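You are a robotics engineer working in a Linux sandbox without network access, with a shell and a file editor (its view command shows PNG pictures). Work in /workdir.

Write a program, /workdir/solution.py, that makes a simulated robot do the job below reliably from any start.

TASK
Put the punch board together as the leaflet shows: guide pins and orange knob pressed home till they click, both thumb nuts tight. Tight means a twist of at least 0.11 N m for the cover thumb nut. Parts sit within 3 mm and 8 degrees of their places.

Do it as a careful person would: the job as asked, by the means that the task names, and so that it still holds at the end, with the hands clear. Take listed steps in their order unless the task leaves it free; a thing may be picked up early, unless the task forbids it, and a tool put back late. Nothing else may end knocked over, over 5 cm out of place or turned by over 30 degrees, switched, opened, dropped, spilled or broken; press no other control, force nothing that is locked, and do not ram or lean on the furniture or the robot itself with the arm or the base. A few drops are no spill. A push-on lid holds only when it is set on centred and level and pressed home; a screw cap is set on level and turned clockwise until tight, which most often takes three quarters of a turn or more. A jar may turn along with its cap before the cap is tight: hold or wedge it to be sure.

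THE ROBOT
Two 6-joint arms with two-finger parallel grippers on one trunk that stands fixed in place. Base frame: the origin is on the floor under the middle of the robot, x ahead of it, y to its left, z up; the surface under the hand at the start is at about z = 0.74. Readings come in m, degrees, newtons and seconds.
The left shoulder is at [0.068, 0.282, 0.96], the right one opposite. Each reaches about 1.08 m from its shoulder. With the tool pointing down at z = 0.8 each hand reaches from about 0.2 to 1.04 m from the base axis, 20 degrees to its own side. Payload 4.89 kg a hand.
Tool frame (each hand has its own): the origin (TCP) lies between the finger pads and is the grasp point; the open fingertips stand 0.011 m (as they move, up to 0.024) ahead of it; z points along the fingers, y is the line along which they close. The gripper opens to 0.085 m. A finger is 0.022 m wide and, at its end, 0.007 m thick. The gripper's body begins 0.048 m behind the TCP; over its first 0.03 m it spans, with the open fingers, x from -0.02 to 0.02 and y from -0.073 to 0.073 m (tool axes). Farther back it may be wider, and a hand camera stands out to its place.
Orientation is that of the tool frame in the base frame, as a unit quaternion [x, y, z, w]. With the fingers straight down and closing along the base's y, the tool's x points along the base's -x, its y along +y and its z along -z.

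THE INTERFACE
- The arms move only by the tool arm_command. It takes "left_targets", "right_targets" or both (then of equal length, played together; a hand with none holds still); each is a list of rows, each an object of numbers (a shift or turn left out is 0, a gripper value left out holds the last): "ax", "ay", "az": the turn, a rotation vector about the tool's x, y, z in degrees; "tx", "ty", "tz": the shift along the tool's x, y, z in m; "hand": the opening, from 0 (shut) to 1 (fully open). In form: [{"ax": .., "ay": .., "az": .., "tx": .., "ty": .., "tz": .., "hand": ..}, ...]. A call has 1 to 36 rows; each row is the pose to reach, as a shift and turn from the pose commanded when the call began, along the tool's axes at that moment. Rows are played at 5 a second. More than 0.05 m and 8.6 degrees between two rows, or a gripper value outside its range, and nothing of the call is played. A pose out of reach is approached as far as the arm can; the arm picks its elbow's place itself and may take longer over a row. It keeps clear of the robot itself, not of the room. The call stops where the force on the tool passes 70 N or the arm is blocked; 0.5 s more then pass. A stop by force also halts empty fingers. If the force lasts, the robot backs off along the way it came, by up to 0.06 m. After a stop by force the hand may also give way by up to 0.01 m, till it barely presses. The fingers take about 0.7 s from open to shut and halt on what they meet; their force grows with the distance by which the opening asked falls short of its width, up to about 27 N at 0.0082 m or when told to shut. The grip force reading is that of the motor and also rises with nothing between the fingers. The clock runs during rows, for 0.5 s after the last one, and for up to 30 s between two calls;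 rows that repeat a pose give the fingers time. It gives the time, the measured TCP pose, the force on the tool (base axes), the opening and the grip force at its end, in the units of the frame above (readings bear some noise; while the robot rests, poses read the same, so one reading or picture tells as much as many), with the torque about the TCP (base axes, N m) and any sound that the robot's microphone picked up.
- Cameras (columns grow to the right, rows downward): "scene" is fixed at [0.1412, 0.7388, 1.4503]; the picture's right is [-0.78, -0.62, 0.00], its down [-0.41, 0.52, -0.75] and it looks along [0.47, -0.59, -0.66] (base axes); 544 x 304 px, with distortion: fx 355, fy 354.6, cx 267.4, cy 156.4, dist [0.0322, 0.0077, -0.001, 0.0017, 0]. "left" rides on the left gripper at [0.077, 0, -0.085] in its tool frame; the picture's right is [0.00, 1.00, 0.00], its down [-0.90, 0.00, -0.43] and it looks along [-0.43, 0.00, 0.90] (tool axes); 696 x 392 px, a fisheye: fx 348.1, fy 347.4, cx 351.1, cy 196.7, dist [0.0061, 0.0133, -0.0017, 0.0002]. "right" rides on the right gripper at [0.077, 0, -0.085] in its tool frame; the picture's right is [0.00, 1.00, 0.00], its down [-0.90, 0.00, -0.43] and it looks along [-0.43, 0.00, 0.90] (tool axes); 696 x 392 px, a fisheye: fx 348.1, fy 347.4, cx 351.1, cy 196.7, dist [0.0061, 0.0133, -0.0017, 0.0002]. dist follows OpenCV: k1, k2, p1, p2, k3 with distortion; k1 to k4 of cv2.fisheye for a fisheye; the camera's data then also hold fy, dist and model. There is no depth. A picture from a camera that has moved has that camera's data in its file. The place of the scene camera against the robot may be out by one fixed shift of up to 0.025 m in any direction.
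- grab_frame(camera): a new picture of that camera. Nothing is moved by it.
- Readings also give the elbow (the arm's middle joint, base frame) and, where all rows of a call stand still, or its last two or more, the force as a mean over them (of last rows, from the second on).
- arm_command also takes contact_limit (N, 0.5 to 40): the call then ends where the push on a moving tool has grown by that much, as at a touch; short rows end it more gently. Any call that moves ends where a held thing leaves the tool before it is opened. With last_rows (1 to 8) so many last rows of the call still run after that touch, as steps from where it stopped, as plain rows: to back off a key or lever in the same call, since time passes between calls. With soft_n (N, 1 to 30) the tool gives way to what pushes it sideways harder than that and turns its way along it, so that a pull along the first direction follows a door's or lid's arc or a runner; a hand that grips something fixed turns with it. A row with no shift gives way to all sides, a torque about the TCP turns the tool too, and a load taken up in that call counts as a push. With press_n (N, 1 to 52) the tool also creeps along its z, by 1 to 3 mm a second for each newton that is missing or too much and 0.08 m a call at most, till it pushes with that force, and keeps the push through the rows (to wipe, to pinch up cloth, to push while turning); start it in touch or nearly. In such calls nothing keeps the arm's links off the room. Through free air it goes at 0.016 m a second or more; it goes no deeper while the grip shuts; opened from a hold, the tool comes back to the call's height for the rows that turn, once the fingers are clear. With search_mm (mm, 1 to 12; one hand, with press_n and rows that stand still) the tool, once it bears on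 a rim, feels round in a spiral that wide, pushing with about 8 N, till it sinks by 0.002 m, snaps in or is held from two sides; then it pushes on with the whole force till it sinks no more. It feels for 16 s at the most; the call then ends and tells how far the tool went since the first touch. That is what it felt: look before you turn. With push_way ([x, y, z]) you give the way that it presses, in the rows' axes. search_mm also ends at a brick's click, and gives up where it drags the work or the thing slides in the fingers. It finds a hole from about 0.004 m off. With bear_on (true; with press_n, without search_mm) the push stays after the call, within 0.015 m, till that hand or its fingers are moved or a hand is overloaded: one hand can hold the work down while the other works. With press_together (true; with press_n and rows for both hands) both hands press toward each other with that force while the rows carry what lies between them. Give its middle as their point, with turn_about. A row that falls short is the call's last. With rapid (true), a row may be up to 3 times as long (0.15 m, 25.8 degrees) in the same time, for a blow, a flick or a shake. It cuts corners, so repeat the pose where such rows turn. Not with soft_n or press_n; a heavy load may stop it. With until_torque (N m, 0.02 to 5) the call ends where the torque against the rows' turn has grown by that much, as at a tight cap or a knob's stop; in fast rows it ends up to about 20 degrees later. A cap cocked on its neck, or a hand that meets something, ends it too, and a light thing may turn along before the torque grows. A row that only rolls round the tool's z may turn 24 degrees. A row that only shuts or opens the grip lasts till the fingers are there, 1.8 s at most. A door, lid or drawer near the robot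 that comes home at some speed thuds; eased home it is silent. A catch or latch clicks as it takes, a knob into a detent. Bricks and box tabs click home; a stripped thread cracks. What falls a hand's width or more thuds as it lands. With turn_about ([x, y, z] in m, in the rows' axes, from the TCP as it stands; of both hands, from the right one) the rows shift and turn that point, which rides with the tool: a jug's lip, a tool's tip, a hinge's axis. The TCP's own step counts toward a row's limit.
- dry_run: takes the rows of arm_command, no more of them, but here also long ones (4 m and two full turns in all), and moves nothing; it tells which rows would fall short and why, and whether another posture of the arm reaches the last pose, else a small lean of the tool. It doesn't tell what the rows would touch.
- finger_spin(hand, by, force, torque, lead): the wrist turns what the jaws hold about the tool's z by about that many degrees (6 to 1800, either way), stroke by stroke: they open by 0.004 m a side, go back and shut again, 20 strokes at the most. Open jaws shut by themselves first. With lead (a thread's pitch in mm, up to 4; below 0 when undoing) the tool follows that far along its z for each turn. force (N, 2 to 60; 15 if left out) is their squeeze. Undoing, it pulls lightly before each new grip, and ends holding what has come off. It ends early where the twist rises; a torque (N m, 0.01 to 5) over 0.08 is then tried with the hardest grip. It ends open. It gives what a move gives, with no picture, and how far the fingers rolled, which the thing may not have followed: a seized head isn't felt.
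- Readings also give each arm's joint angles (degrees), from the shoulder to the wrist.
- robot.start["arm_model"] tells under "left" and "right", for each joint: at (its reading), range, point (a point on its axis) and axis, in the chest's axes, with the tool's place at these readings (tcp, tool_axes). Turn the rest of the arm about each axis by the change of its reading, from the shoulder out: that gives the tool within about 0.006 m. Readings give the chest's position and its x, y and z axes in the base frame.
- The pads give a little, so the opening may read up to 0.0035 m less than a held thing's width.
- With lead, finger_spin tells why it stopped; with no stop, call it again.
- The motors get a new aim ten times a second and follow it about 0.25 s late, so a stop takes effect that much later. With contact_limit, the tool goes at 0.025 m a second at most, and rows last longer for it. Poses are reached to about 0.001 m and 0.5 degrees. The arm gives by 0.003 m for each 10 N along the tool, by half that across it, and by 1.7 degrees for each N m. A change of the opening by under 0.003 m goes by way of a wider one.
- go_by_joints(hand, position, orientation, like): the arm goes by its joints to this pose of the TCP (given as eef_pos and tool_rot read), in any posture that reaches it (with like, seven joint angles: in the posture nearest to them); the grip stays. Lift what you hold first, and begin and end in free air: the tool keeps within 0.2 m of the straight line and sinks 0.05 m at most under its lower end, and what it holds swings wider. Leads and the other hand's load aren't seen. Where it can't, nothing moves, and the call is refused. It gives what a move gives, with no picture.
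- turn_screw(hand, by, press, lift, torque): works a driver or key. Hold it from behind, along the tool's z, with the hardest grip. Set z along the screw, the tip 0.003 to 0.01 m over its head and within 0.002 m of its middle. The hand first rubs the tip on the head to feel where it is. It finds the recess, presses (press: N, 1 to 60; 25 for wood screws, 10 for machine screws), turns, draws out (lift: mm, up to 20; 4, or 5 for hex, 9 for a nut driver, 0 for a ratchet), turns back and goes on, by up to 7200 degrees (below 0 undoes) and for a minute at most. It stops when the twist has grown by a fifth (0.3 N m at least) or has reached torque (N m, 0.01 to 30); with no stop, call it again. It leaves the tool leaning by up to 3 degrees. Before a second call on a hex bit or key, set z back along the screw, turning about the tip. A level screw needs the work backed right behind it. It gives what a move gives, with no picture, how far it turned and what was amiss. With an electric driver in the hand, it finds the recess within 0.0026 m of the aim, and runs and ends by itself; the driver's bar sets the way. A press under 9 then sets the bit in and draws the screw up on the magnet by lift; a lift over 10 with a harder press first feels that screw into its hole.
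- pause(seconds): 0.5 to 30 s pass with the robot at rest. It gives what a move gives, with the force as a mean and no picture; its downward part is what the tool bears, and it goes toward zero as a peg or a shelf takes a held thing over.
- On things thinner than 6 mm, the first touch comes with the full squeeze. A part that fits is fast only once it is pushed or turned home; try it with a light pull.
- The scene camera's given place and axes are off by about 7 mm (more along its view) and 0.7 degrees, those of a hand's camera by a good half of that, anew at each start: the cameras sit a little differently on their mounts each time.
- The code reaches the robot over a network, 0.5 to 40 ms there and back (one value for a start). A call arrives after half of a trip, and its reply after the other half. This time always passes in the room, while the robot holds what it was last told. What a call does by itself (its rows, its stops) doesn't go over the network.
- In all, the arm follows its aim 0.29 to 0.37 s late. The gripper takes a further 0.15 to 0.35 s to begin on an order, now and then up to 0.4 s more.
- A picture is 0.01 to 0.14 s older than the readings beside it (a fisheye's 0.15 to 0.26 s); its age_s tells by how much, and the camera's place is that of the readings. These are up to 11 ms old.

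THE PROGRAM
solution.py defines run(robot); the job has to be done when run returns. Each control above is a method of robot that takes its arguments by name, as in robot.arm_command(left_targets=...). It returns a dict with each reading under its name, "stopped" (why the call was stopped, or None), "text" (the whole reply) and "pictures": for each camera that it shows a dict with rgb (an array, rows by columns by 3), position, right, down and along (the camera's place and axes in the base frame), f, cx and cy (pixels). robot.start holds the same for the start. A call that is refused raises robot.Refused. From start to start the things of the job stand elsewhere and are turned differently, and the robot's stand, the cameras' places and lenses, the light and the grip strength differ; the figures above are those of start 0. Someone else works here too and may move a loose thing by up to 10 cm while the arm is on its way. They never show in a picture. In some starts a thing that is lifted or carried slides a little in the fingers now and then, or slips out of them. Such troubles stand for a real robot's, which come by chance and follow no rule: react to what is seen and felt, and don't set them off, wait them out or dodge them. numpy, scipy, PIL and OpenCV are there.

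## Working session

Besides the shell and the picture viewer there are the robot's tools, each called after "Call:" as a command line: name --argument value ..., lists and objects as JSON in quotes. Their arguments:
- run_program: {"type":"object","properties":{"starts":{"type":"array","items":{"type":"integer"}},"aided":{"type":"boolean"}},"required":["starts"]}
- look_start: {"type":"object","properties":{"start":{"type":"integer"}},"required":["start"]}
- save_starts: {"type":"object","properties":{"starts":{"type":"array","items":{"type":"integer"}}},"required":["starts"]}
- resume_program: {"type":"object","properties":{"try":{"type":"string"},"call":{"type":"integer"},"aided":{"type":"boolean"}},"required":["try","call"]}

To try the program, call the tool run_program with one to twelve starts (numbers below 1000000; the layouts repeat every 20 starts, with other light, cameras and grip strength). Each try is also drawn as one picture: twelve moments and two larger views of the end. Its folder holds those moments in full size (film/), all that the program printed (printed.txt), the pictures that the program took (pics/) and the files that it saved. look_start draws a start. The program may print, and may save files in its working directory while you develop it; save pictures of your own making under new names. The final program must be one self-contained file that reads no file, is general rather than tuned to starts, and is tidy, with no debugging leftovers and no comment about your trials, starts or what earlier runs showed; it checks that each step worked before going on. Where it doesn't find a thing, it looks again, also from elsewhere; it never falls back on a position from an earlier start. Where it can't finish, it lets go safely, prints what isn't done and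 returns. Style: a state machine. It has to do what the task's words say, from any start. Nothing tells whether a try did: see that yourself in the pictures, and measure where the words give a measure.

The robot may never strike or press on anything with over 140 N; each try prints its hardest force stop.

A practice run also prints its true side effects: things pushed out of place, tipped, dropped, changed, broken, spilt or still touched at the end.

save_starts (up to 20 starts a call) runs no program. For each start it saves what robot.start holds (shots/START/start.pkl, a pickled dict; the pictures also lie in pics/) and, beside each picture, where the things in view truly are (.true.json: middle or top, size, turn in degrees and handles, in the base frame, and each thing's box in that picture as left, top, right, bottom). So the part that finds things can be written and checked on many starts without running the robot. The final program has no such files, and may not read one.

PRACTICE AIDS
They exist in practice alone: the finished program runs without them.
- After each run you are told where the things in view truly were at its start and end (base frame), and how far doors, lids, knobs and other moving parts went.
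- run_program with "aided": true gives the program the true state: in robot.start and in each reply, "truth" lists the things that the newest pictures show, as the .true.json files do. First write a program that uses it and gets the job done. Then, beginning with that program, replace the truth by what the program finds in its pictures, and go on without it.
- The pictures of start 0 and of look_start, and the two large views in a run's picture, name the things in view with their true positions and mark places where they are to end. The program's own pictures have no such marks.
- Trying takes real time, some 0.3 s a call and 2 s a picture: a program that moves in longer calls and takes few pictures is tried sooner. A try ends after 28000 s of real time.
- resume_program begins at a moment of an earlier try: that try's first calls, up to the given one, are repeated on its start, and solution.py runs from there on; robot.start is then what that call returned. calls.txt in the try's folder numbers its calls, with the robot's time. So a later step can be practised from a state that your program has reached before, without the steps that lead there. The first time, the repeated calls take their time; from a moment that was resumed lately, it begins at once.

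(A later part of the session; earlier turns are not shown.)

```bash
cd /workdir && cat src/b_shapes.py src/c_fit.py src/c_relief.py
```

```text
# ---------------------------------------------------------------- the things of the job

TABLE = 740.0
DOWN = turn(y=180)
CAMERA = shift(77, 0, -85) @ turn(y=-25.5) @ turn(z=90)


def base_shape():
    plate, pocket = box(-129.8, 129.8, -93.9, 93.9), box(-25, 25, 18.9, 68.9)
    s = Shape(3).solid(plate, 0, 4.6).frame(plate, 0, 10).outline(pocket, 10).outline(pocket, 4.6)
    for side in (box(-129.8, -25, -93.9, 93.9), box(25, 129.8, -93.9, 93.9),
                 box(-26, 26, -93.9, 18.9), box(-26, 26, 68.9, 93.9)):
        s.solid(side, 0, 10)
    for x in (-50, 50):
        s.rod(x, 55, 3, 10, 62, False).ring(x, 55, 10, 3).ring(x, 55, 64, 1.4)
    for x in (-117, 117):
        s.rod(x, 55, 3, 10, 16, False).ring(x, 55, 10, 3)
    for x in -25.4 * np.arange(1, 5):
        s.line((x, -64, 10), (x, 13, 10), LIGHT_LINE).ring(x, -71.1, 10, 3.9, LIGHT_LINE)
    s.line((8, 12, 10), (94, -74, 10), DARK_LINE).line((-129, 16, 10), (129, 16, 10))
    return s.prism(box(102.2, 121.8, 73.2, 92.8), 10, 32).ring(112, 83, 32, 7.2)


def die_shape():
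    plate, block = box(-23.9, 23.9, -23.9, 23.9), box(-23.9, 23.9, -2, 23.9)
    s = Shape().solid(plate, 0, 4.9).solid(block, 0, 14.8)
    s.outline(plate, 0.5).outline(box(-23.9, 23.9, -23.9, -2), 4.9).outline(block, 14.8)
    for side in (-1, 1):
        for y, low, high in ((-23.9, 0.5, 4.9), (-2, 4.9, 14.8), (23.9, 0.5, 14.8)):
            s.line((23.9 * side, y, low), (23.9 * side, y, high))
        s.ring(13 * side, 10.9, 14.8, 3.5).line((0, -17.3, 4.9), (14.2 * side, -2, 4.9))
    return s


def punch_shape():
    s = Shape().prism(box(-22, 22, -10.6, 11), 19.1, 29).prism(box(-15, 15, -27.8, -10.6), 19.1, 29)
    s.prism([(0, -26.8), (12.9, -13.4), (-12.9, -13.4)], 0, 19.1).rod(0, -14.9, 5, 29, 35)
    return s.ring(0, -14.9, 35.5, 3.6).ring(-13, 0, 29, 3.7).ring(13, 0, 29, 3.7)


def cover_shape():
    s = Shape(2).frame(box(-62, 62, -25.9, 25.9), 30, 33.3).ring(0, -4.9, 33.3, 16.7)
    for side in (box(-62, -14, -25.9, 25.9), box(14, 62, -25.9, 25.9), box(-15, 15, -25.9, -19), box(-15, 15, 9, 25.9)):
        s.solid(side, 30, 33.3)
    s.prism(box(-38, 38, 23, 25.9), 0.9, 30).prism(box(-38, 38, -25.9, -23), 0.9, 30)
    for x in (-50, 50):
        s.prism(box(x - 11.7, x + 11.7, -1.7, 21.7), 0, 30).ring(x, 10, 33.3, 4.55)
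    return s


def fence_shape():
    return Shape(2).prism(box(-51.3, 51.3, -12.8, 12.8), 0, 9.7).ring(-28.5, 0, 9.7, 4.05).ring(38.5, 0, 9.7, 3.85)


def pin_shape():
    return Shape().rod(0, 0, 3, 2, 35.5, False).ring(0, 0, 0.4, 2.2).ring(0, 0, 37.1, 2.2)


def spring_shape():
    return Shape(1).rod(0, 0, 5.8, 0.3, 13.5).ring(0, 0, 0.3, 4.5).ring(0, 0, 13.5, 4.5)


def nut_shape():
    s = Shape().rod(0, 0, 9, 0, 3).rod(0, 0, 11, 3, 13).ring(0, 0, 14, 10)
    return s.ring(0, 0, 0, 3.3).ring(0, 0, 14, 3.3)


def knob_shape():
    return Shape().rod(0, 0, 15, 0, 21.4).rod(0, 0, 13.1, 21.4, 25, False).ring(0, 0, 25, 13.1).ring(0, 0, 0, 5.4)


def stylus_shape():
    s = Shape(2).rod(0, 0, 6, 0, 72, False).rod(0, 0, 1.1, 92, 103, False)
    return s.ring(0, 0, 0, 6).ring(0, 0, 91, 3).ring(0, 0, 105, 2.2)


def leaflet_shape():
    s = Shape(6).solid(box(-210, 210, -4, 300), -4, 0).solid(box(-210, 210, 75, 225), -130, 0)
    s.outline(box(-210, 210, 0, 300), 0)
    for y in (8, 95, 182, 269):
        s.line((-201.5, y, 0), (201.5, y, 0), DARK_LINE)
    for x, low in ((-201.5, 8), (-100.7, 8), (0, 95), (100.7, 95), (201.5, 8)):
        s.line((x, low, 0), (x, 269, 0), DARK_LINE)
    return s


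def board_shape(stands=(), blocks=()):
    s = Shape(4).prism(box(-130, 130, -120, 120), 0, 6)
    s.spacing = 1.5
    for x, y, half, top, bore in stands:
        s.prism(box(x - half, x + half, y - half, y + half), 6, top).ring(x, y, top, bore)
    for outline, top in blocks:
        s.prism(outline, 6, top)
    return s


def fingertips(width):
    """How far the fingertips stand ahead of the TCP."""
    return np.sqrt(57.15 ** 2 - (width / 2 - 5.7) ** 2) - 32.8


@cache
def hand_shape(width, whole=True):
    """The fingers at an opening and, if whole, the gripper's body, the camera and the wrist too."""
    s, y, tip = Shape(5), width / 2, fingertips(width)
    for half, inner, outer, low, high in ((11, y, y + 7.5, tip - 38, tip), (7.5, y + 7, y + 14, tip - 42, tip - 7),
                                          (19.5, y, y + 32, tip - 58, tip - 42),
                                          (19.5, 0.6 * y, min(73, y + 48), -60, tip - 55)):
        s.prism(box(-half, half, inner, outer), low, high).prism(box(-half, half, -outer, -inner), low, high)
    if whole:
        s.spacing = 15
        s.prism(box(-20, 20, -73, 73), -78, -48).prism(box(-38, 38, -60, 60), -145, -78)
        s.prism(box(30, 100, -24, 24), -125, -72).rod(0, 0, 48, -300, -145)
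    return s


# ---------------------------------------------------------------- fitting shapes to pictures

class Trace:
    """The edges of a shape as a view should show them, and where the view does show them."""

    def __init__(self, view, shape, pose, others=()):
        points, tangents, kinds, ids = shape.edges(apply(inv(pose), view.eye))
        world = apply(pose, points)
        pixels = view.project(world)
        along = view.project(world + 0.1 * tangents @ pose[:3, :3].T) - pixels
        length = np.linalg.norm(along, axis=1) * np.linalg.norm(world - view.eye, axis=1) / view.focal[0] / 0.1
        keep = view.shows(pixels) & (length > 0.15)
        for other in others:
            back = inv(other.pose)
            keep &= ~other.shape.hides(apply(back, world), apply(back, view.eye), -0.6)
        self.view, self.share = view, length[keep].sum() / (length.sum() + 1e-9)
        self.points, self.tangents, self.kinds, self.ids = points[keep], tangents[keep], kinds[keep], ids[keep]
        self.pixels, self.length = pixels[keep], np.minimum(length[keep], 1)
        self.along = unit(along[keep])
        self.normals = self.along @ [[0, 1], [-1, 0]]

    def crowded(self):
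        """Where two edges run so close that the picture can't tell them apart."""
        i, j = cKDTree(self.pixels).query_pairs(5.0, output_type="ndarray").T
        apart = np.abs(((self.pixels[i] - self.pixels[j]) * self.normals[i]).sum(1))
        parallel = np.abs((self.normals[i] * self.normals[j]).sum(1)) > 0.9
        pair = (self.ids[i] != self.ids[j]) & parallel & (apart < 2.5)
        return np.isin(np.arange(len(self.pixels)), np.r_[i[pair], j[pair]])

    def response(self, profile):
        step = np.linalg.norm(profile[:, 5:-1] + profile[:, 4:-2] - profile[:, 2:-4] - profile[:, 1:-5], axis=2) / 3
        grey = profile.mean(2)
        ridge = (2 * grey[:, 3:-3] - grey[:, :-6] - grey[:, 6:]) * self.kinds[:, None]
        return np.where(self.kinds[:, None] == STEP, step, ridge)

    def search(self, reach):
        """Looks across each edge, up to reach pixels either way, for the best step or line."""
        offsets = np.arange(-np.ceil(reach) - 2, np.ceil(reach) + 2.1, 0.5)
        across = self.pixels[:, None] + offsets[:, None] * self.normals[:, None]
        profile = sum(sample(self.view.rgb, across + s * self.along[:, None]) for s in (-1.2, 0, 1.2)) / 3
        response, light = self.response(profile), self.response(255 * (profile / 255) ** 2.2)
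        before, here, after = light[:, :-2], light[:, 1:-1], light[:, 2:]
        offsets = offsets[4:-4]
        contrast = np.maximum(response[:, 1:-1], 0) / (2.0 + 0.025 * profile[:, 4:-4].mean(2))
        quality = (here >= before) * (here > after) * contrast ** 2 / (1 + contrast ** 2)
        best = np.argmax(quality * (1 + 0.1 * np.log1p(contrast)) * np.exp(-0.7 * (offsets / reach) ** 2), 1)
        at = np.arange(len(best)), best
        bend = np.minimum(before[at] - 2 * here[at] + after[at], -1e-6)
        self.offset = offsets[best] + 0.5 * np.clip(0.5 * (before[at] - after[at]) / bend, -0.5, 0.5)
        self.found = self.pixels + self.offset[:, None] * self.normals
        self.quality = quality[at] * sample(self.view.novelty, self.found[None])[0]
        self.worth = self.length * np.where(self.crowded(), 0.25, 1)
        return self

    def misses(self, pose):
        return ((self.view.project(apply(pose, self.points)) - self.found) * self.normals).sum(1)


def traces_of(shape, pose, views, reach, others=()):
    traces = [Trace(view, shape, pose, others) for view in views]
    return [trace.search(reach) for trace in traces if len(trace.points) > 5]


def agreement(traces):
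    """The share of the edges, 0 to 1, that the pictures show just where they should be."""
    hits = sum((t.worth * t.quality * np.exp(-0.5 * (t.offset / 0.8) ** 2)).sum() for t in traces)
    return hits / (sum(t.worth.sum() for t in traces) + 3)


def solve(misses, values, spreads, traces, scale):
    """Robust least squares; each value is drawn towards 0 according to its spread."""
    weights = np.concatenate([trace.worth * trace.quality for trace in traces])
    for _ in range(3):
        now = misses(values)
        slopes = np.array([misses(values + 1e-3 * e) - now for e in np.eye(len(values))]) / 1e-3
        weighted = slopes * weights / (1 + (now / scale) ** 2) ** 2
        pull = 1 / np.square(spreads)
        values = values - np.linalg.solve(weighted @ slopes.T + np.diag(pull), weighted @ now + pull * values)
    return values


def fit(shape, pose, views, spreads=(5, 5, 5, 5, 5, 5), reaches=(6, 4, 2.5, 1.5), others=(), pivot=None):
    """Moves a shape about a pivot till its edges lie on those in the views. Gives its pose and the agreement."""
    pivot = shift(*apply(pose, shape.middle)) if pivot is None else pivot
    values, inner = np.zeros(6), inv(pivot) @ pose

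    def misses(trial):
        moved = pivot @ nudge(trial) @ inner
        return np.concatenate([trace.misses(moved) for trace in traces])

    for reach in reaches:
        traces = traces_of(shape, pose, views, reach, others)
        if not traces:
            return pose, 0.0
        values = solve(misses, values, spreads, traces, 0.6 * reach)
        pose = pivot @ nudge(values) @ inner
    return pose, agreement(traces_of(shape, pose, views, 2, others))


def best_fit(shape, guesses, views, *how, **more):
    return max((fit(shape, pose, views, *how, **more) for pose in guesses), key=lambda f: f[1], default=(None, 0.0))


def calibrate(shape, pose, views, mount):
    """Fits a camera's mount and lens along with the pose of a level shape. Gives both and the agreement."""
    values = np.r_[np.zeros(6), mount]
    spreads = np.array([9, 9, 0.05, 0.01, 0.01, 5, 3, 3, 7, 0.6, 0.6, 0.6, 0.3, 1, 1, 0.2])

    def adopt(trial):
        for view in views:
            view.correct(trial[6:])
        return pose @ nudge(trial)

    def misses(trial):
        moved = adopt(trial)
        return np.concatenate([trace.misses(moved) for trace in traces])

    for reach in (12, 12, 8, 6, 4, 2.5, 1.5, 1.5):
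        traces = traces_of(shape, adopt(values), views, reach)
        values = solve(misses, values, spreads, traces, 0.6 * reach)
    return adopt(values), values[6:], agreement(traces)


# ---------------------------------------------------------------- searching the table

class Terrain:
    """The height of the table and of the things on it, which are made wider by a margin, or narrower."""

    def __init__(self, things, margin=0):
        heights = np.full((1400, 1800), TABLE, np.float32)
        solids = [apply(thing.pose, corners) for thing in things for corners in thing.shape.corners]
        for corners in sorted(solids, key=lambda corners: corners[:, 2].max()):
            outline = cv2.convexHull(np.stack(self.cells(corners)[::-1], -1))
            cv2.fillConvexPoly(heights, outline, corners[:, 2].max())
        disc = cv2.getStructuringElement(cv2.MORPH_ELLIPSE, (2 * abs(margin) + 1,) * 2)
        self.heights = cv2.dilate(heights, disc) if margin > 0 else cv2.erode(heights, disc)

    @staticmethod
    def cells(points):
        return np.int32(np.clip(points[..., 0] + 0.5, 0, 1399)), np.int32(np.clip(points[..., 1] + 900.5, 0, 1799))

    def under(self, points):
        return self.heights[self.cells(points)]

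    def clearance(self, points):
        return (points[:, 2] - self.under(points)).min()


def edge_field(image):
    """The edges of an image, each as a vector at twice the edge's angle; soft shadows are left out."""
    image = cv2.GaussianBlur(image, (0, 0), 0.7)
    down, across = np.gradient(image, axis=(0, 1))
    field = np.stack([(across * across - down * down).sum(2), -2 * (across * down).sum(2)], -1)
    contrast = np.sqrt(np.linalg.norm(field, axis=2)) / (0.5 + 0.008 * image.mean(2))
    contrast = np.maximum(contrast - cv2.GaussianBlur(contrast, (0, 0), 2.5), 0) ** 2
    return (unit(field) * (contrast / (1 + contrast))[..., None]).astype(np.float32)


class Relief:
    """The edges that some views show, laid on levels above a patch of the table."""

    def __init__(self, views, low, high, cell, things=()):
        self.cell, self.levels, self.layers = cell, {}, []
        self.grid = np.moveaxis(np.mgrid[low[0]:high[0]:cell, low[1]:high[1]:cell], 0, -1).astype(np.float32)
        heights = np.minimum(Terrain(things, -3).under(self.grid), TABLE + 60)
        plates = np.minimum(heights, TABLE + 10)
        self.ground = heights - plates + cv2.GaussianBlur(plates, (0, 0), 10 / cell)
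        for view in views:
            height = view.eye[2] - TABLE
            first = np.maximum(view.eye[:2] - 1.3 * height, np.subtract(low, 40)).round()
            last = np.minimum(view.eye[:2] + 1.3 * height, np.add(high, 40))
            if min(last - first) < 20:
                continue
            x, y = np.mgrid[first[0]:last[0], first[1]:last[1]]
            floor = np.stack([x, y, 0 * x + TABLE], -1)
            pixels = view.project(floor)
            weight = view.shows(pixels) * 1e4 * height ** 4 / np.square(floor - view.eye).sum(2) ** 3
            edges = edge_field(sample(view.rgb, pixels)) * sample(view.novelty, pixels)[..., None] ** 2
            layer = np.dstack([edges, np.ones(x.shape)]) * weight[..., None]
            self.layers.append((view.eye, first, cv2.GaussianBlur(layer.astype(np.float32), (0, 0), 0.6 * cell)))

    def level(self, z):
        if z not in self.levels:
            total = np.zeros(self.ground.shape + (3,), np.float32)
            for eye, first, layer in self.layers:
                scale = (eye[2] - TABLE) / (eye[2] - self.ground - z)
                row, column = (np.float32(eye[i] - first[i] + (self.grid[..., i] - eye[i]) * scale) for i in (0, 1))
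                total += cv2.remap(layer, column, row, cv2.INTER_LINEAR)
            self.levels[z] = [np.pad(total[..., i] / (total[..., 2] + 0.003), 64) for i in (0, 1)]
        return self.levels[z]

    def scores(self, points, tangents):
        rows, columns = self.ground.shape
        total = np.zeros((rows, columns), np.float32)
        for (x, y, z), (a, b, _) in zip(points, tangents):
            i, j = 64 + round(x / self.cell), 64 + round(y / self.cell)
            for field, factor in zip(self.level(5 * round(z / 5)), (a * a - b * b, 2 * a * b)):
                cv2.scaleAdd(field[i:i + rows, j:j + columns], factor, total, total)
        return total / np.square(tangents[:, :2]).sum()

    def search(self, shape, rest, count, span=360):
        """The likeliest poses of a shape that lies as rest says, placed anywhere and turned within span."""
        points, tangents = shape.edges(apply(inv(rest), [0, 0, 600]))[:2]
        points, tangents = apply(rest, points), tangents @ rest[:3, :3].T
        flat = np.flatnonzero((np.abs(tangents[:, 2]) < 0.9) & (points[:, 2] < 90))
        flat = flat[np.linspace(0, len(flat) - 1, min(len(flat), 90)).astype(int)]
        steps = 1 + int(np.radians(span) * np.linalg.norm(points[flat, :2], axis=1).mean() / self.cell / 2)
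        best, yaws = np.zeros(self.ground.shape, np.float32), np.zeros(self.ground.shape, np.float32)
        for yaw in (np.arange(steps) / steps - 0.5) * span:
            scores = self.scores(apply(turn(z=yaw), points[flat]), apply(turn(z=yaw), tangents[flat]))
            yaws[scores > best] = yaw
            best = np.maximum(best, scores)
        peaks = np.argwhere((best == ndimage.maximum_filter(best, 9)) & (best > 0.05))
        peaks = sorted(map(tuple, peaks), key=lambda peak: -best[peak])[:count]
        return [shift(*self.grid[p], self.ground[p]) @ turn(z=yaws[p]) @ rest for p in peaks]
```

```bash
cd /workdir && cat src/d_arm.py src/e_parts.py src/f_cell.py
```

```text
# ---------------------------------------------------------------- an arm

FULL_STRETCH = 812.0
POSE_SCATTER = np.diag(np.square([0.45, 0.45, 0.45, 0.12, 0.12, 0.12]))


class Dropped(Exception):
    """What the hand held has slipped out of it."""


class Arm:
    """One arm with its gripper and its camera."""

    def __init__(self, robot, side):
        self.robot, self.side = robot, side
        self.sign = 1 if side == "left" else -1
        self.shoulder = 1000 * (np.array(robot.start["arm_model"][side]["point"][0]) + robot.start["chest position"])
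        self.home = shift(430, 480 * self.sign, 980) @ DOWN
        self.mount = np.zeros(10)
        self.holding = self.clicked = False
        self.note(robot.start)
        self.opening = self.width

    def note(self, reply):
        self.tool = shift(*np.array(reply[self.side + "_eef_pos"]) * 1000)
        self.tool[:3, :3] = Rotation.from_quat(reply[self.side + "_tool_rot"]).as_matrix()
        self.aim, self.doubt = self.tool, 4 * POSE_SCATTER
        self.width = 1000 * reply[self.side + "_width"]
        self.force = np.array(reply.get(self.side + "_mean force", reply[self.side + "_force"]))
        self.clicked |= bool(re.search("heard:.*(snap|click)", reply.get("text", "")))
        devnote(self, reply)  #DEV
        return reply

    def posture(self, tool):
        """How far the arm must stretch for a pose, its pan, its wrist's roll and its wrist's joints."""
        wrist = apply(tool, [0, 0, -242])
        out = wrist - self.shoulder
        pan = heading(out) + self.sign * np.degrees(np.arcsin(134 / max(134, np.hypot(*out[:2]))))
        across = turn(z=pan)[:3, 1]
        ahead = unit(np.cross(tool[:3, 2], across))
        inner = wrist - 100 * ahead
        outer = inner + self.sign * 134 * across
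        roll = np.degrees(np.arctan2(-ahead @ tool[:3, 1], -ahead @ tool[:3, 0]))
        return np.linalg.norm(outer - self.shoulder), pan, roll, np.array([inner, outer])

    def reaches(self, tool, spare=0.0):
        stretch, _, roll, joints = self.posture(tool)
        ahead = np.hypot(*(joints[1] - self.shoulder)[:2])
        return stretch < FULL_STRETCH - spare and ahead > 190 and abs(roll) < 168 and joints[0, 2] > TABLE + 85

    def drawn_in(self, tool):
        """The pose, shifted towards the shoulder as far as it is out of reach."""
        beyond = max(0.0, self.posture(tool)[0] - FULL_STRETCH + 3)
        return shift(*1.1 * beyond * unit((self.shoulder - tool[:3, 3])[:2])) @ tool

    def lean_and_yaw(self, tool):
        """A pose's turn as a lean and a yaw, counted so that the wrist never has to pass its stop."""
        lean = swing(-UP, tool[:3, 2])
        _, pan, roll, _ = self.posture(tool)
        yaw = heading(-(inv(lean) @ tool)[:3, 0])
        return np.r_[turn_of(lean)[:2], pan + roll + wrap(yaw - pan - roll)]

    def path(self, goals, step):
        """Poses about step mm apart on straight lines through the goals; long steps ease in and out."""
        poses = [self.aim]
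        for goal in goals:
            a, b = (np.r_[pose[:3, 3], self.lean_and_yaw(pose)] for pose in (poses[-1], goal))
            count = int(max(np.linalg.norm((b - a)[:3]) / step, np.linalg.norm((b - a)[3:]) / 7)) + 1
            strides = np.r_[0.4, np.ones(count - 1), 0.5, 0.2] if step > 16 else np.ones(count)
            between = a + np.outer(np.cumsum(strides) / strides.sum(), b - a)
            poses += [shift(*v[:3]) @ turn(v[3], v[4]) @ turn(z=v[5]) @ DOWN for v in between]
        return poses[1:]

    def follow(self, start, end, doubt):
        """Rows count from the commanded pose, which the readings show only roughly: this keeps track of it."""
        back = inv(end) @ start
        carry = np.kron(np.eye(2), back[:3, :3])
        carry[:3, 3:] = np.radians(np.cross(back[:3, 3], back[:3, :3].T).T)
        doubt = carry @ doubt @ carry.T + 0.02 * POSE_SCATTER
        miss = inv(end) @ self.tool
        miss = np.r_[miss[:3, 3], turn_of(miss)]
        weight = np.linalg.inv(doubt + POSE_SCATTER)
        if miss @ weight @ miss < 60:
            self.aim, self.doubt = end @ nudge(doubt @ weight @ miss), doubt - doubt @ weight @ doubt
        else: log('   aim lost', miss)  #DEV

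    def play(self, poses, width=None, **options):
        self.opening = self.opening if width is None else float(np.clip(width, 0, 85))
        for chunk in np.array_split(poses, (len(poses) + 35) // 36):
            aim, doubt, before, rows = self.aim, self.doubt, self.width, []
            for step in inv(aim) @ chunk:
                row = dict(zip(("tx", "ty", "tz", "ax", "ay", "az"), np.r_[step[:3, 3] / 1000, turn_of(step)].tolist()))
                rows.append(row if width is None else dict(row, hand=self.opening / 85))
            reply = self.note(self.robot.arm_command(**{self.side + "_targets": rows}, **options))
            if self.holding and (self.width < 2.5 or self.width < before - 2 and "left the tool" in reply["text"]):
                raise Dropped
            if reply["stopped"]:
                break
            if "press_n" not in options:
                self.follow(aim, chunk[-1], doubt)
        return reply

    def move(self, *goals, step=42, rest=1, width=None, **options):
        """Goes through the goals in straight lines, step mm a row, and rests for some rows."""
        poses = self.path(goals, step) or [self.aim]
        return self.play(poses + poses[-1:] * rest, width, **options)

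    def grip(self, width):
        return self.move(rest=2, width=width)

    def feel(self, goal, step, force=4):
        """Goes slowly towards the goal. Tells whether a touch stopped it."""
        return bool(self.move(goal, step=step, contact_limit=force)["stopped"])

    def press(self, force, **options):
        """Presses straight down and eases off again."""
        self.move(rest=10, press_n=force, push_way=(-self.tool[2, :3]).tolist(), **options)
        log('   pressed', force, self.tool[:3, 3], self.force, self.clicked)  #DEV
        for _ in range(4):
            if self.force[2] > 2:
                self.move(shift(z=0.35 * self.force[2] + 0.6) @ self.aim, step=4, rest=2)

    def view(self):
        view = View(self.robot.grab_frame(camera=self.side)["pictures"][self.side], self.tool @ CAMERA)
        view.side, view.tool = self.side, self.tool
        view.correct(self.mount)
        view.mask(hand_shape(round(self.width), False), self.tool, 5 if self.mount.any() else 35)
        devview(self, view)  #DEV
        return view


def viewpoint(target, distance, yaw, pitch=0.0, roll=0.0):
    """The tool pose that shows the target a little above the middle of the picture, clear of the fingers."""
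    tool = turn(z=yaw) @ turn(y=-pitch) @ turn(x=roll) @ DOWN
    return placed(tool, target - apply(tool @ CAMERA @ turn(x=8), [0, 0, distance]))


# ---------------------------------------------------------------- the parts

PIN_STANDS = [(-45, -70, 8.8, 18, 3.8), (-95, -70, 8.8, 18, 3.8)]
STYLUS_STAND = (95, 85, 11.8, 28, 7.2)
PUNCH_REST = (box(-94.7, -56.3, -65.7, -42), 24.7)

GREY = ((-0.12, -0.25, -3), (0.15, 0.2, 2))
CREAM = ((-0.12, -0.05, -0.7), (0.18, 0.35, 2))
BRASS = ((-0.1, 0.18, -3), (0.33, 1.2, 2))
ORANGE = ((0.15, 0.45, -3), (0.7, 1.6, 2))
BROWN = ((0.12, 0.05, -3), (0.9, 0.7, 0))

UPRIGHT, ON_FRONT, ON_BACK, UPSIDE_DOWN = np.eye(4), turn(x=90), turn(x=-90), turn(x=180)


class Thing:
    """Something on the table. Its pose is None as long as it hasn't been found."""

    def __init__(self, name, shape):
        self.name, self.shape, self.pose = name, shape, None
        self.done = False

    @property
    def middle(self):
        return apply(self.pose, self.shape.middle)


class Part(Thing):
    """A part of the punch board. Its seat is its place on the base, or on the part that is its host."""

    rests = (UPRIGHT,)      # how it lies as a rule
    fallen = ()             # how else it can lie
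    doubles = ()            # turns after which it looks much the same
    tints = GREY            # the least and the most that its tint can be
    grips = ()              # where to hold it: x, y, lowest z, highest z, the way the fingers close, the width
    floor = 1.5             # the fingertips must stay above this height of the part
    slack = 0.0             # it may be let go so far above its seat
    stroke = 0.0            # it meets what guides it so far above its seat
    proud = 0.0             # it stands so far above its seat till it is pressed or turned home
    wobbly = False          # what guides it gives way
    round = reversible = snaps = False

    def __init__(self, name, seat, host=None):
        super().__init__(name, self.shape)
        self.seat, self.host = seat, host
        self.arm = self.in_hand = None
        self.fast = self.clicked = False
        self.not_at = []

    @property
    def leaning(self):
        """All the ways in which it can lie when it leans on something."""
        return [turn(x=tilt) @ turn(z=spin) for tilt in range(20, 180, 24)
                for spin in np.arange(0, 1 if self.round else 350, 28 / np.sin(np.radians(tilt)))]

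    def resting(self, rest):
        """The part's pose when it lies that way on level ground, with its middle over the origin."""
        return shift(*-apply(rest, self.shape.middle)[:2], -apply(rest, self.shape.skin)[:, 2].min()) @ rest

    def turned(self, pose, by):
        return pose @ about(self.shape.middle, by)

    def equals(self, pose):
        """All the poses that come to the same as this one."""
        if not self.round:
            return [pose]
        poses = [pose, self.turned(pose, UPSIDE_DOWN)] if self.reversible else [pose]
        poses = [p for p in poses if p[2, 2] > -0.4] or poses
        return [p @ turn(z=heading(p[2, :2]) + yaw) for p in poses for yaw in range(0, 360, 15)]


class Die(Part):
    shape, floor, stroke = die_shape(), 6.8, 5.4
    fallen = (UPSIDE_DOWN, ON_BACK, turn(y=90), turn(y=-90))
    grips = ((0, 11, 5, 14.8, 90, 26), (0, 9, 0, 14.8, 0, 48))


class Pin(Part):
    shape, floor, slack, stroke = pin_shape(), 17, 3, 9.7
    proud, snaps = 6.3, True
    round = reversible = True
    rests = (UPRIGHT, ON_FRONT)
    grips = ((0, 0, 12, 35.5, 90, 6),)


class Spring(Part):
    shape, slack, stroke = spring_shape(), 12, 28
    round = reversible = wobbly = True
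    rests = (UPRIGHT, ON_FRONT)
    grips = ((0, 0, 0.5, 13.5, 90, 11.6),)


class Punch(Part):
    shape, floor, stroke, wobbly = punch_shape(), 14, 14, True
    rests = (turn(x=-36.3), UPRIGHT)
    fallen = (turn(x=-163), ON_FRONT, ON_BACK, turn(y=65), turn(y=-65))
    grips = ((0, -1, 19.1, 29, 0, 44), (0, -8.4, 19.1, 29, 90, 38.8))


class Fence(Part):
    shape, stroke = fence_shape(), 54
    fallen, doubles = (ON_FRONT,), (turn(z=180),)
    grips = ((5, 0, 0, 9.7, 90, 25.6),)


class InchFence(Fence):
    tints = CREAM


class CentimetreFence(Fence):
    tints = ORANGE


class Cover(Part):
    shape, floor, stroke = cover_shape(), 12, 44
    fallen, doubles = (UPSIDE_DOWN, ON_FRONT, ON_BACK), (turn(z=180),)
    grips = ((0, 0, 14, 33, 90, 51.8),)


class Nut(Part):
    shape, tints, floor, stroke, proud, round = nut_shape(), BRASS, 2.5, 10.3, 6.3, True
    rests, doubles = (UPRIGHT, ON_FRONT), (UPSIDE_DOWN,)
    grips = ((0, 0, 3, 13, 90, 22),)


class Knob(Part):
    shape, tints, floor, stroke, proud = knob_shape(), ORANGE, 13, 10, 3
    round = snaps = True
    rests, doubles = (UPRIGHT, ON_FRONT), (UPSIDE_DOWN,)
    grips = ((0, 0, 0, 21.4, 90, 30),)


class Stylus(Part):
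    shape, tints, floor, slack, stroke, round = stylus_shape(), BROWN, 48, 20, 22, True
    rests = (ON_FRONT, UPRIGHT)
    grips = ((0, 0, 30, 72, 90, 12),)


def leaflet_parts():
    """The parts in the leaflet's order."""
    die = Die("die block", shift(0, 44, 4.6))
    punch = Punch("notch punch", shift(0, 11, 9.8), die)
    return [die,
            Pin("left guide pin", shift(-13, 11, 5.2), die), Pin("right guide pin", shift(13, 11, 5.2), die),
            Spring("left spring", shift(-13, 11, 14.9), die), Spring("right spring", shift(13, 11, 14.9), die),
            punch,
            InchFence("inch fence", shift(-78.5, 55, 10) @ turn(z=180)),
            CentimetreFence("centimetre fence", shift(78.5, 55, 10)),
            Cover("head cover", shift(0, 45, 20)),
            Nut("left thumb nut", shift(-50, 55, 53.7)), Nut("right thumb nut", shift(50, 55, 53.7)),
            Knob("orange knob", shift(0, -14.9, 29), punch),
            Stylus("stylus", shift(112, 83, 10))]


# ---------------------------------------------------------------- moving about the table

CRUISE = TABLE + 170


class Cell:
    """The two arms, and what is known of the things on the table."""

    def __init__(self, robot):
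        self.robot = robot
        self.arms = [Arm(robot, "left"), Arm(robot, "right")]
        self.base = Thing("base", base_shape())
        self.leaflet = Thing("leaflet", leaflet_shape())
        self.boards = [Thing("board with the pins", board_shape(PIN_STANDS)),
                       Thing("board with the stylus", board_shape([STYLUS_STAND], [PUNCH_REST]))]
        self.parts = leaflet_parts()
        self.held = None

    def things(self, *but):
        everything = [self.base, self.leaflet, *self.boards, *self.parts]
        return [thing for thing in everything if thing.pose is not None and thing not in (self.held, *but)]

    def terrain(self, part, margin=0):
        """The terrain without the part."""
        return Terrain(self.things(part, self.leaflet), margin)

    def bodies(self, arm, tool, width):
        """The shapes and poses of the hand and of what it holds."""
        hand = [(hand_shape(round(width)), tool)]
        return hand + [(self.held.shape, tool @ self.held.in_hand)] if arm.holding else hand

    def clearances(self, arm, tool, width, *but):
        """How much room the hand, the wrist and what the hand holds have towards each solid near them."""
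        room, joints = [], arm.posture(tool)[3]
        for shape, pose in self.bodies(arm, tool, width):
            room.append([apply(pose, shape.skin)[:, 2].min() - TABLE])
            for thing in self.things(*but):
                there = inv(pose) @ thing.pose
                if shape.distances(apply(there, [thing.shape.middle])).min() < thing.shape.radius + 40:
                    room.append(thing.shape.distances(apply(inv(there), shape.skin)).min(0))
                    room.append(shape.distances(apply(there, thing.shape.skin)).min(0))
        room.append([thing.shape.distances(apply(inv(thing.pose), joints)).min() - 70 for thing in self.things(*but)])
        return np.concatenate(room)

    def travel(self, arm, goal, width=None):
        """Takes the hand to a pose in free air, over and round what is in the way. The other arm makes room."""
        for other in self.arms:
            if other is not arm and goal is not arm.home and gap(other.tool, other.home)[0] > 20:
                self.travel(other, other.home)

        def above(pose, farthest=np.inf):
            x, y, z = pose[:3, 3]
            return arm.drawn_in(placed(pose, (min(x, farthest), y, max(z, CRUISE))))

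        def room(route):
            widest = max(arm.width, width or 0)
            return min(min(self.clearances(arm, pose, widest).min(), 30 if arm.reaches(pose, -4) else 5)
                       for pose in arm.path(route, 25)[2:])

        routes = [[goal], [above(arm.aim), above(goal), goal],
                  [above(arm.aim), above(arm.aim, 650), above(goal, 650), above(goal), goal]]
        routes = [[b for a, b in zip([arm.aim] + route, route) if b is goal or gap(a, b)[0] > 1 < gap(b, goal)[0]]
                  for route in routes]
        route = next((route for route in routes if room(route) > 25), None) or max(routes, key=room)
        arm.move(*route, step=24 if arm.holding else 42, rest=2, width=width)

    def low_route(self, arm, goal, bow, terrain):
        """Poses close above the terrain on a line, bowed to one side, that ends over the goal. Gives its cost too."""
        poses = np.array([arm.aim, *arm.path([placed(goal, (*goal[:2, 3], arm.aim[2, 3]))], 13)])
        count = np.arange(len(poses))
        aside = bow * np.cross(UP, (goal - arm.aim)[:3, 3])
        poses[:, :3, 3] += np.outer(np.sin(np.pi * count / count[-1]), aside)
        skin = np.vstack([apply(pose, shape.skin) for shape, pose in self.bodies(arm, np.eye(4), arm.width)])
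        lowest = np.array([pose[2, 3] + 11 - terrain.clearance(apply(pose, skin)) for pose in poses])
        lowest[[0, -1]] = np.maximum(lowest[[0, -1]], (arm.aim[2, 3], goal[2, 3]))
        poses[:, 2, 3] = (lowest - 14 * np.maximum(np.abs(count - count[:, None]) - 0.5, 0)).max(1)
        outwards = min(poses[[0, -1], 0, 3]) - poses[:, 0, 3].min()
        beyond = sum(not arm.reaches(pose, -4) for pose in poses)
        return (poses[:, 2, 3].mean() + 10 * abs(bow) + 0.3 * outwards + 20 * beyond), poses

    def convey(self, arm, goal):
        """Takes what the hand holds to a pose over the goal, slowly and low, so that it can't fall far."""
        terrain = self.terrain(self.held, 12)
        routes = [self.low_route(arm, goal, bow, terrain) for bow in (0, 0.12, -0.12, 0.25, -0.25, 0.4, -0.4)]
        for _, poses in sorted(routes, key=lambda route: route[0]):
            route = [arm.drawn_in(pose) for pose in poses]
            log('   route', len(route), np.array([p[2, 3] for p in route[::3]]).round(), min(self.clearances(arm, pose, arm.width).min() for pose in route))  #DEV
            if all(self.clearances(arm, pose, arm.width).min() > 6 for pose in route):
                arm.move(route[0], step=8, rest=0)
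                return arm.move(*route[1:], step=16, rest=2)
        return self.travel(arm, arm.drawn_in(shift(z=40) @ goal))

    def look(self, arm, target, distance, yaw, pitch=0.0, roll=0.0):
        """A view of the target; yaw counts from the arm's own way to it. The hand leans as its reach demands."""
        frame = shift(*target) @ turn(z=heading(target - arm.shoulder))
        for farther, lean in product((0, 40, 90, 150), (0, 6, -6, 12, -12, 18, -20, 24, 32, 40)):
            tool = frame @ turn(y=-lean) @ viewpoint(np.zeros(3), distance + farther, yaw, pitch, roll)
            width = None if arm.holding else 85
            if arm.reaches(tool, 15) and self.clearances(arm, tool, width or arm.width).min() > 28:
                self.travel(arm, tool, width)
                return [arm.view()]
        return []

    def nearer_arm(self, point):
        return min(self.arms, key=lambda arm: np.linalg.norm(point - arm.shoulder))

    def look_over(self, target, distance, yaw=0.0, arm=None):
        """Two views of the target, from either side."""
        arm = arm or self.nearer_arm(target)
        return [view for roll in (22, -22) for view in self.look(arm, target, distance, yaw, 0, roll)]

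    def sweep(self, offset):
        """Views of all the table within reach; each offset gives other viewpoints."""
        views = []
        for arm in self.arms:
            stops = [(610 - 0.4 * offset, -20), (760 - 0.4 * offset, -15), (885, 10)]
            for y in (490 + offset, 280 + offset, 80 + offset):
                for x, pitch in stops:
                    self.travel(arm, arm.drawn_in(shift(x, y * arm.sign, TABLE + 195) @ turn(y=-pitch) @ DOWN), 85)
                    views.append(arm.view())
                stops.reverse()
        return views
```

```bash
cd /workdir && cat src/g_find.py src/h_plan.py
```

```text
# ---------------------------------------------------------------- finding things

LEVEL = (5, 5, 0.01, 0.01, 0.01, 5)
LOOSE = (5, 5, 5, 12, 12, 12)
NEAR = (4, 2.5, 1.5)
SEEN = 0.48


def best_views(views, point, count):
    """The views that show a point from nearest and most from above."""
    showing = [view for view in views if view.shows(view.project(point), 15)]
    return sorted(showing, key=lambda view: np.square(view.eye - point).sum() / (view.eye - point)[2])[:count]


def tint(shape, pose, views):
    """A shape's colour against the table's: the logs of red / green, of green / blue and of the brightness."""
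    inside = apply(pose, np.vstack([k * c + (1 - k) * c.mean(0) for c in shape.corners for k in (0.35, 0.7)]))
    colours = [np.zeros(3)]
    for view in views:
        pixels = view.project(inside)
        colours.append(np.log((sample(view.rgb, pixels[None])[0][view.shows(pixels)] + 8) / (view.grey + 8)))
    red, green, blue = np.vstack(colours).mean(0)
    return np.array([red - green, green - blue, green])


class Finder(Cell):
    """Finds the things in views of the table."""

    def guess_base(self, views):
        return Relief(views, (400, -400), (1100, 400), 3).search(self.base.shape, UPRIGHT, 3)

    def follow_base(self, views):
        """Moves the base and what is built on it to where the views show it. Tells whether they do."""
        hiding = [part for part in self.parts if part.pose is not None]
        views = best_views(views, self.base.middle, 6) or views
        pose, score = fit(self.base.shape, self.base.pose, views, LEVEL, others=hiding)
        if score < 0.66:
            anew = best_fit(self.base.shape, self.guess_base(views), views, LEVEL, others=hiding)
            pose, score = anew if anew[1] > score + 0.1 else (pose, score)
        log('base', pose, score)  #DEV
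        if score > SEEN:
            self.move_base(pose)
        return score > SEEN

    def move_base(self, pose):
        for part in self.parts:
            if part.done:
                part.pose = pose @ inv(self.base.pose) @ part.pose
        self.base.pose = pose

    def find_leaflet(self, views):
        shape, (x, y) = self.leaflet.shape, self.base.pose[:2, 3]
        relief, fits = Relief(views, (x + 80, y - 300), (x + 400, y + 300), 4), [(None, 0.3)]
        for guess in relief.search(shape, shift(z=5) @ turn(z=-90) @ turn(x=60), 3, 80):
            near = best_views(views, guess[:3, 3], 6)
            pose = fit(shape, guess, near, LEVEL)[0]
            fits.append(best_fit(shape, [pose @ shift(x=x) for x in range(-96, 97, 8)], near, LEVEL, (8, 4, 2)))
        self.leaflet.pose = max(fits, key=lambda f: f[1])[0]
        log('leaflet', *max(fits, key=lambda f: f[1]))  #DEV

    def find_board(self, board, views):
        guesses = Relief(views, (400, -700), (1100, 700), 4).search(board_shape(), UPRIGHT, 3, 180)
        fits = [best_fit(board.shape, (pose, pose @ turn(z=180)), best_views(views, pose[:3, 3], 6), LEVEL)
                for pose in guesses]
        pose, score = max(fits, key=lambda f: f[1], default=(None, 0.0))
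        log(board.name, pose, score)  #DEV
        if score > 0.58:
            board.pose = pose

    def mask_known(self, views, *but):
        """Marks the leaflet and the edges of the other known things in the views."""
        known = self.things(self.leaflet, *but)
        for view in views:
            for thing in known:
                trace, stroke = Trace(view, thing.shape, thing.pose, known), thing.shape.stroke
                view.explain(apply(thing.pose, trace.points), stroke * trace.tangents @ thing.pose[:3, :3].T)
            if self.leaflet.pose is not None:
                view.mask(self.leaflet.shape, self.leaflet.pose, 1)
        return views

    def lies_free(self, part, pose, terrain):
        """Whether the part could lie there: on something, and not within something."""
        middle, skin = apply(pose, [part.shape.middle]), apply(pose, part.shape.skin)
        larger = [thing for thing in self.things(part) if thing.shape.radius >= part.shape.radius or not thing.done]
        return (skin[:, 2].min() > TABLE - 7 and terrain.clearance(skin) < 12 and
                all(thing.shape.distances(apply(inv(thing.pose), middle)).min() > 1.5 for thing in larger))

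    def around(self, part, point, distance=90):
        """The things that may hide a part."""
        return [thing for thing in self.things(part, self.leaflet)
                if thing.shape.distances(apply(inv(thing.pose), [point])).min() < distance]

    def recognise(self, part, pose, views):
        """The pose near this one that fits the views best, and how well; 0 if the colour is another."""
        middle = apply(pose, part.shape.middle)
        others = self.around(part, middle, 40)

        def best_of(*guesses):
            return best_fit(part.shape, guesses, views, LOOSE, others=others)

        pose, score = best_of(pose, *(part.turned(pose, by) for by in part.doubles))
        if score > 0.25:
            steps = np.vstack([np.diag([0, 0, 4, 14, 14, 0])[2:5] * way for way in (1, -1)])
            pose, score = best_of(pose, *(about(middle, nudge(step)) @ pose for step in steps))
            pose, score = best_of(pose, *(part.turned(pose, by) for by in part.doubles))
        colour = tint(part.shape, pose, views)
        shown = sum(Trace(view, part.shape, pose, others).share for view in views)
        doubts = sum(np.linalg.norm(apply(pose, part.shape.middle) - place) < 8 for place in part.not_at)
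        log('   rec', part.name, pose, score, colour, shown, doubts)  #DEV
        return pose, (score * min(1, shown) - 0.06 * doubts) * np.all((part.tints[0] < colour) & (colour < part.tints[1]))

    def find_in_stand(self, part, views):
        for board, stands, kind in zip(self.boards, (PIN_STANDS, [STYLUS_STAND]), (Pin, Stylus)):
            for stand in stands if isinstance(part, kind) and board.pose is not None else ():
                pose = board.pose @ shift(*stand[:2], 6)
                if all(gap(pose, other.pose)[0] > 10 for other in self.things(part)):
                    near = best_views(views, apply(pose, part.shape.middle), 5)
                    pose, score = fit(part.shape, pose, near, (1, 1, 0.3, 2, 2, 1), NEAR, [board], pose)
                    log('   stand', part.name, pose, score)  #DEV
                    if score > 0.3 + 0.1 * len(part.not_at):
                        return pose
        return None

    def find_lying(self, part, views, relief, enough):
        """The part's best pose anywhere. Less usual ways to lie are tried till the fit is good enough."""
        best, best_score, terrain = None, SEEN, self.terrain(part, 2)
        for rests, count in ((part.rests, 10), (part.fallen, 5), (part.leaning, 4 if part.round else 1)):
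            fits = []
            for rest in rests:
                guesses = relief.search(part.shape, part.resting(rest), 60, 0 if part.round and rest is UPRIGHT else 360)
                for pose in islice((pose for pose in guesses if self.lies_free(part, pose, terrain)), count):
                    near = best_views(views, apply(pose, part.shape.middle), 4)
                    fits.append((*fit(part.shape, pose, near, LOOSE), near))
            for pose, score, near in sorted(fits, key=lambda f: -f[1])[:6]:
                if score > best_score - 0.15:
                    pose, score = self.recognise(part, pose, near)
                    if score > best_score and self.lies_free(part, pose, terrain):
                        best, best_score = pose, score
            if best_score > enough:
                break
        log('found', part.name, best, best_score)  #DEV
        return best

    def find_parts(self, parts, views, low=(0, -780), high=(1180, 780), enough=0.58):
        for part in parts:
            part.pose = None
        front = min(thing.pose[0, 3] for thing in self.things(self.leaflet, *self.parts)) - 230
        relief = Relief(self.mask_known(views), (max(low[0], front), low[1]), high, 1.5, self.things(self.leaflet))
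        for part in parts:
            part.pose = self.find_in_stand(part, views)
        for part in sorted(parts, key=lambda part: -part.shape.radius):
            if part.pose is None:
                part.pose = self.find_lying(part, views, relief, enough)

    def laid_flat(self, part, pose, views):
        """The best fit among the poses near this one in which the part rests on level ground."""
        middle, small = apply(pose, part.shape.middle), part.shape.radius < 11
        spun = pose @ turn(z=heading(pose[2, :2]) - 90) if part.round else pose
        ground = np.median(self.terrain(part).under(apply(pose, part.shape.skin)))
        offsets = ((0, 0), (1.8, 0), (-0.9, 1.6), (-0.9, -1.6)) if small else ((0, 0),)
        guesses = []
        for rest in part.rests + part.fallen:
            up = spun[:3, :3] @ rest[2, :3]
            up = -up if part.reversible and up[2] < 0 else up
            if small or angle(up, UP) < 20:
                flat = about(middle, swing(up, UP)) @ spun
                flat = shift(z=ground - apply(flat, part.shape.skin)[:, 2].min()) @ flat
                yaws = range(0, 180, 20) if small and rest is not UPRIGHT else (0,)
                guesses += [shift(*by) @ about(middle, turn(z=yaw)) @ flat for by in offsets for yaw in yaws]
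        return best_fit(part.shape, guesses, views, LEVEL, NEAR, self.around(part, middle, 40))

    def measure(self, part, views):
        """The part's pose, how well the views show it, and whether it lies flat."""
        pose, score = self.recognise(part, part.pose, views)
        flat, flat_score = self.laid_flat(part, pose, views)
        skin = apply(pose, part.shape.skin)
        level = self.terrain(part, 1).under(skin).max() - self.terrain(part, -1).under(skin).min() < 1
        log('   flat', flat, flat_score, level)  #DEV
        if flat is not None and flat_score > score - (0.2 if level else 0.06):
            return flat, score, True
        return pose, score, False


# ---------------------------------------------------------------- planning a grasp

Plan = namedtuple("Plan", "cost arm source hold target slack width opening", defaults=(np.inf,) + (None,) * 7)
LEANS = (0, 4, -4, 9, -9, 15, -15, 22, -22, 30, -30, 38, -38, 45, -45, 52, -52)
ALL_LEANS = tuple(range(-165, 181, 15))


class Planner(Finder):
    """Chooses the arm and the hold that take a part from where it lies to where it is wanted."""

    def __init__(self, robot):
        super().__init__(robot)
        self.tried = []

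    def seat_of(self, part):
        return (part.host or self.base).pose @ part.seat

    @staticmethod
    def hold(grip, way, floor, lying, terrain):
        """The tool's pose on a part, as deep as the floor and the terrain under its poses allow, and its weakness."""
        x, y, low, high, _, width = grip
        tips = shift(x, y, (low + high) / 2) @ way @ shift(z=min((high - low) / 2 + 3, 16))
        corners = [(a, side * (width / 2 + out), 0) for a in (-11, 0, 11) for side in (-1, 1) for out in (2, 13)]
        tips = shift(z=max(0, floor - apply(tips, corners)[:, 2].min())) @ tips
        for pose in lying:
            up = (pose @ tips)[2, :3] * (1, 0, 1)
            tips = tips @ shift(*up * max(0, 1.6 - terrain.clearance(apply(pose @ tips, corners))) / (up @ up + 1e-6))
        touched = apply(inv(tips), [(x, y, z) for z in np.arange(low, high, 0.25)])
        bite = 0.25 * np.sum((np.abs(touched[:, 0]) < 11) & (touched[:, 2] < 0))
        return tips @ shift(z=-fingertips(width)), 25 / bite ** 2 if bite > 2.4 else np.inf

    def strain(self, arm, tool, rise):
        """How awkward it is for the arm to come down to a pose; infinite if it can't. What was tried counts worse."""
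        tilt, raised = angle(tool[:3, 2], -UP), shift(z=rise) @ tool
        if tilt > 56 or abs(tool[2, 1]) > 0.66 or not (arm.reaches(tool) and arm.reaches(raised)):
            return np.inf
        stretch, _, roll, _ = arm.posture(raised)
        tried = sum(np.all(np.less(gap(tool, other), (6, 12))) for other in self.tried)
        return (tilt / 30) ** 2 + 4 * tool[2, 1] ** 2 + (roll / 220) ** 2 + max(0, stretch - 795) / 30 + 1.5 * tried

    def squeeze(self, arm, tool, opening, part):
        """How tight it is round the hand on its way down to a pose; infinite if it would touch something."""
        room = np.concatenate([self.clearances(arm, shift(z=z) @ tool, opening, part) for z in (0, 15)])
        return 0.5 * np.exp(-room / 2).sum() if room.min() > 0.7 else np.inf

    def easiest(self, arm, options, opening, part, bound):
        """The best of some options, each a cost, a tool pose and more, once the room round the hand is counted."""
        best = (bound,)
        for cost, tool, *more in sorted(options, key=lambda option: option[0]):
            if cost >= best[0]:
                break
            cost += self.squeeze(arm, tool, opening, part)
            if cost < best[0]:
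                best = (cost, tool, *more)
        return best if len(best) > 1 else None

    def plan(self, part, targets, seated, leans, asides=(0,), plays=(14, 7)):
        """The best way to one of the targets; the hand may lean, stand aside and leave more or less play."""
        best, sources, terrain = Plan(), part.equals(part.pose), self.terrain(part, 1)
        sides = (90,) if part.round else (90, -90)
        for aside, lean, grip, side in product(asides, leans, part.grips, sides):
            way, width = turn(z=grip[4] + side) @ turn(y=lean) @ DOWN @ shift(x=aside), grip[5]
            floor = part.floor - part.slack * (abs(lean) > 25) if seated else -np.inf
            holds = [(source, *self.hold(grip, way, floor, [source] if seated else [targets[0], source], terrain))
                     for source in sources if (source @ way)[2, 2] < -0.55]
            for arm in self.arms:
                picks = [(weakness + self.strain(arm, source @ hold, 20), source @ hold, source, hold)
                         for source, hold, weakness in holds]
                for play in plays:
                    extra = abs(lean) / 100 * seated + abs(aside) / 10 + 4 / play
                    pick = self.easiest(arm, picks, width + play, part, best.cost - extra)
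                    if pick and hand_shape(round(width + 3)).distances(apply(inv(pick[3]), part.shape.skin)).min() > 0.5:
                        cost, _, source, hold = pick
                        puts = []
                        for target, slack in product(targets, {0, part.slack / 2, part.slack} if seated else {0}):
                            tool = shift(z=slack) @ target @ hold
                            puts.append((cost + extra + slack / 6 + self.strain(arm, tool, part.stroke + 5), tool, target, slack))
                        put = self.easiest(arm, puts, width + 8, part, best.cost)
                        if put:
                            best = Plan(put[0], arm, source, hold, *put[2:], width, width + play)
        return best

    def free_spot(self, part):
        """A level place with room for the part, as handy for both arms as there is."""
        middle, radius = np.mean([board.pose[:3, 3] for board in self.boards], 0), round(part.shape.radius)
        spots = np.array([middle + (x, y, 0) for x in range(-130, 130, 10) for y in range(-420, 421, 10)])
        spots[:, 2] = self.terrain(part, radius + 12).under(spots)
        level = (spots[:, 2] < self.terrain(part, -radius).under(spots) + 1) & (spots[:, 2] < TABLE + 8)
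        room = np.min([thing.shape.distances(apply(inv(thing.pose), spots + 5 * UP))[:, int(thing in self.boards):].min(1)
                       for thing in self.things(part)], 0) - radius
        far = np.max([np.linalg.norm((spots - arm.shoulder)[:, :2], axis=1) for arm in self.arms], 0)
        away = np.linalg.norm(spots - part.middle, axis=1)
        return spots[np.argmin(1000 * ~level + 8 * np.maximum(45 - room, 0) + np.maximum(far, 800) + 0.2 * away)]

    def plan_to_seat(self, part):
        return self.plan(part, part.equals(self.seat_of(part)), True, LEANS[:1] if isinstance(part, Nut) else LEANS)

    def plan_to_table(self, part):
        """A plan to lay the part down at a handy spot: the right way up, or else as near to that as can be."""
        ways = part.rests[1:] + part.fallen + tuple(inv(rest) for rest in part.fallen if isinstance(part, Fence))
        ways = sorted((rest for rest in ways if rest[2, 2] < 0.7), key=lambda rest: -rest[2, 2])
        spot = shift(*self.free_spot(part))
        for asides, plays in (((0,), (14, 7)), ((0, 8, -8, 15, -15), (9, 4))):
            for rest in (part.rests[0], *ways):
                targets = [spot @ turn(z=yaw) @ part.resting(rest) for yaw in range(0, 360, 30)]
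                if part.round and rest is not UPRIGHT:
                    targets = [target @ turn(z=90) for target in targets]
                plan = self.plan(part, targets, False, LEANS if rest[2, 2] > 0.7 else ALL_LEANS, asides, plays)
                if plan.arm:
                    return plan
        return Plan()

    def plan_from_above(self, part, tool, opening, leans):
        """The arm, and the pose turned about the part's axis or leaning a little, that is easiest to come down to."""
        best, pivot = Plan(), apply(part.pose, (0, 0, part.shape.skin[:, 2].max()))
        tools = [about(pivot, turn(z=yaw) @ turn(y=lean)) @ tool for yaw in range(0, 360, 30) for lean in leans]
        for arm in self.arms:
            options = [(self.strain(arm, tool, 10) + 0.3 * (arm is not part.arm), tool) for tool in tools]
            found = self.easiest(arm, options, opening, part, best.cost)
            if found:
                best = Plan(found[0], arm, target=found[1])
        return best.arm, best.target
```

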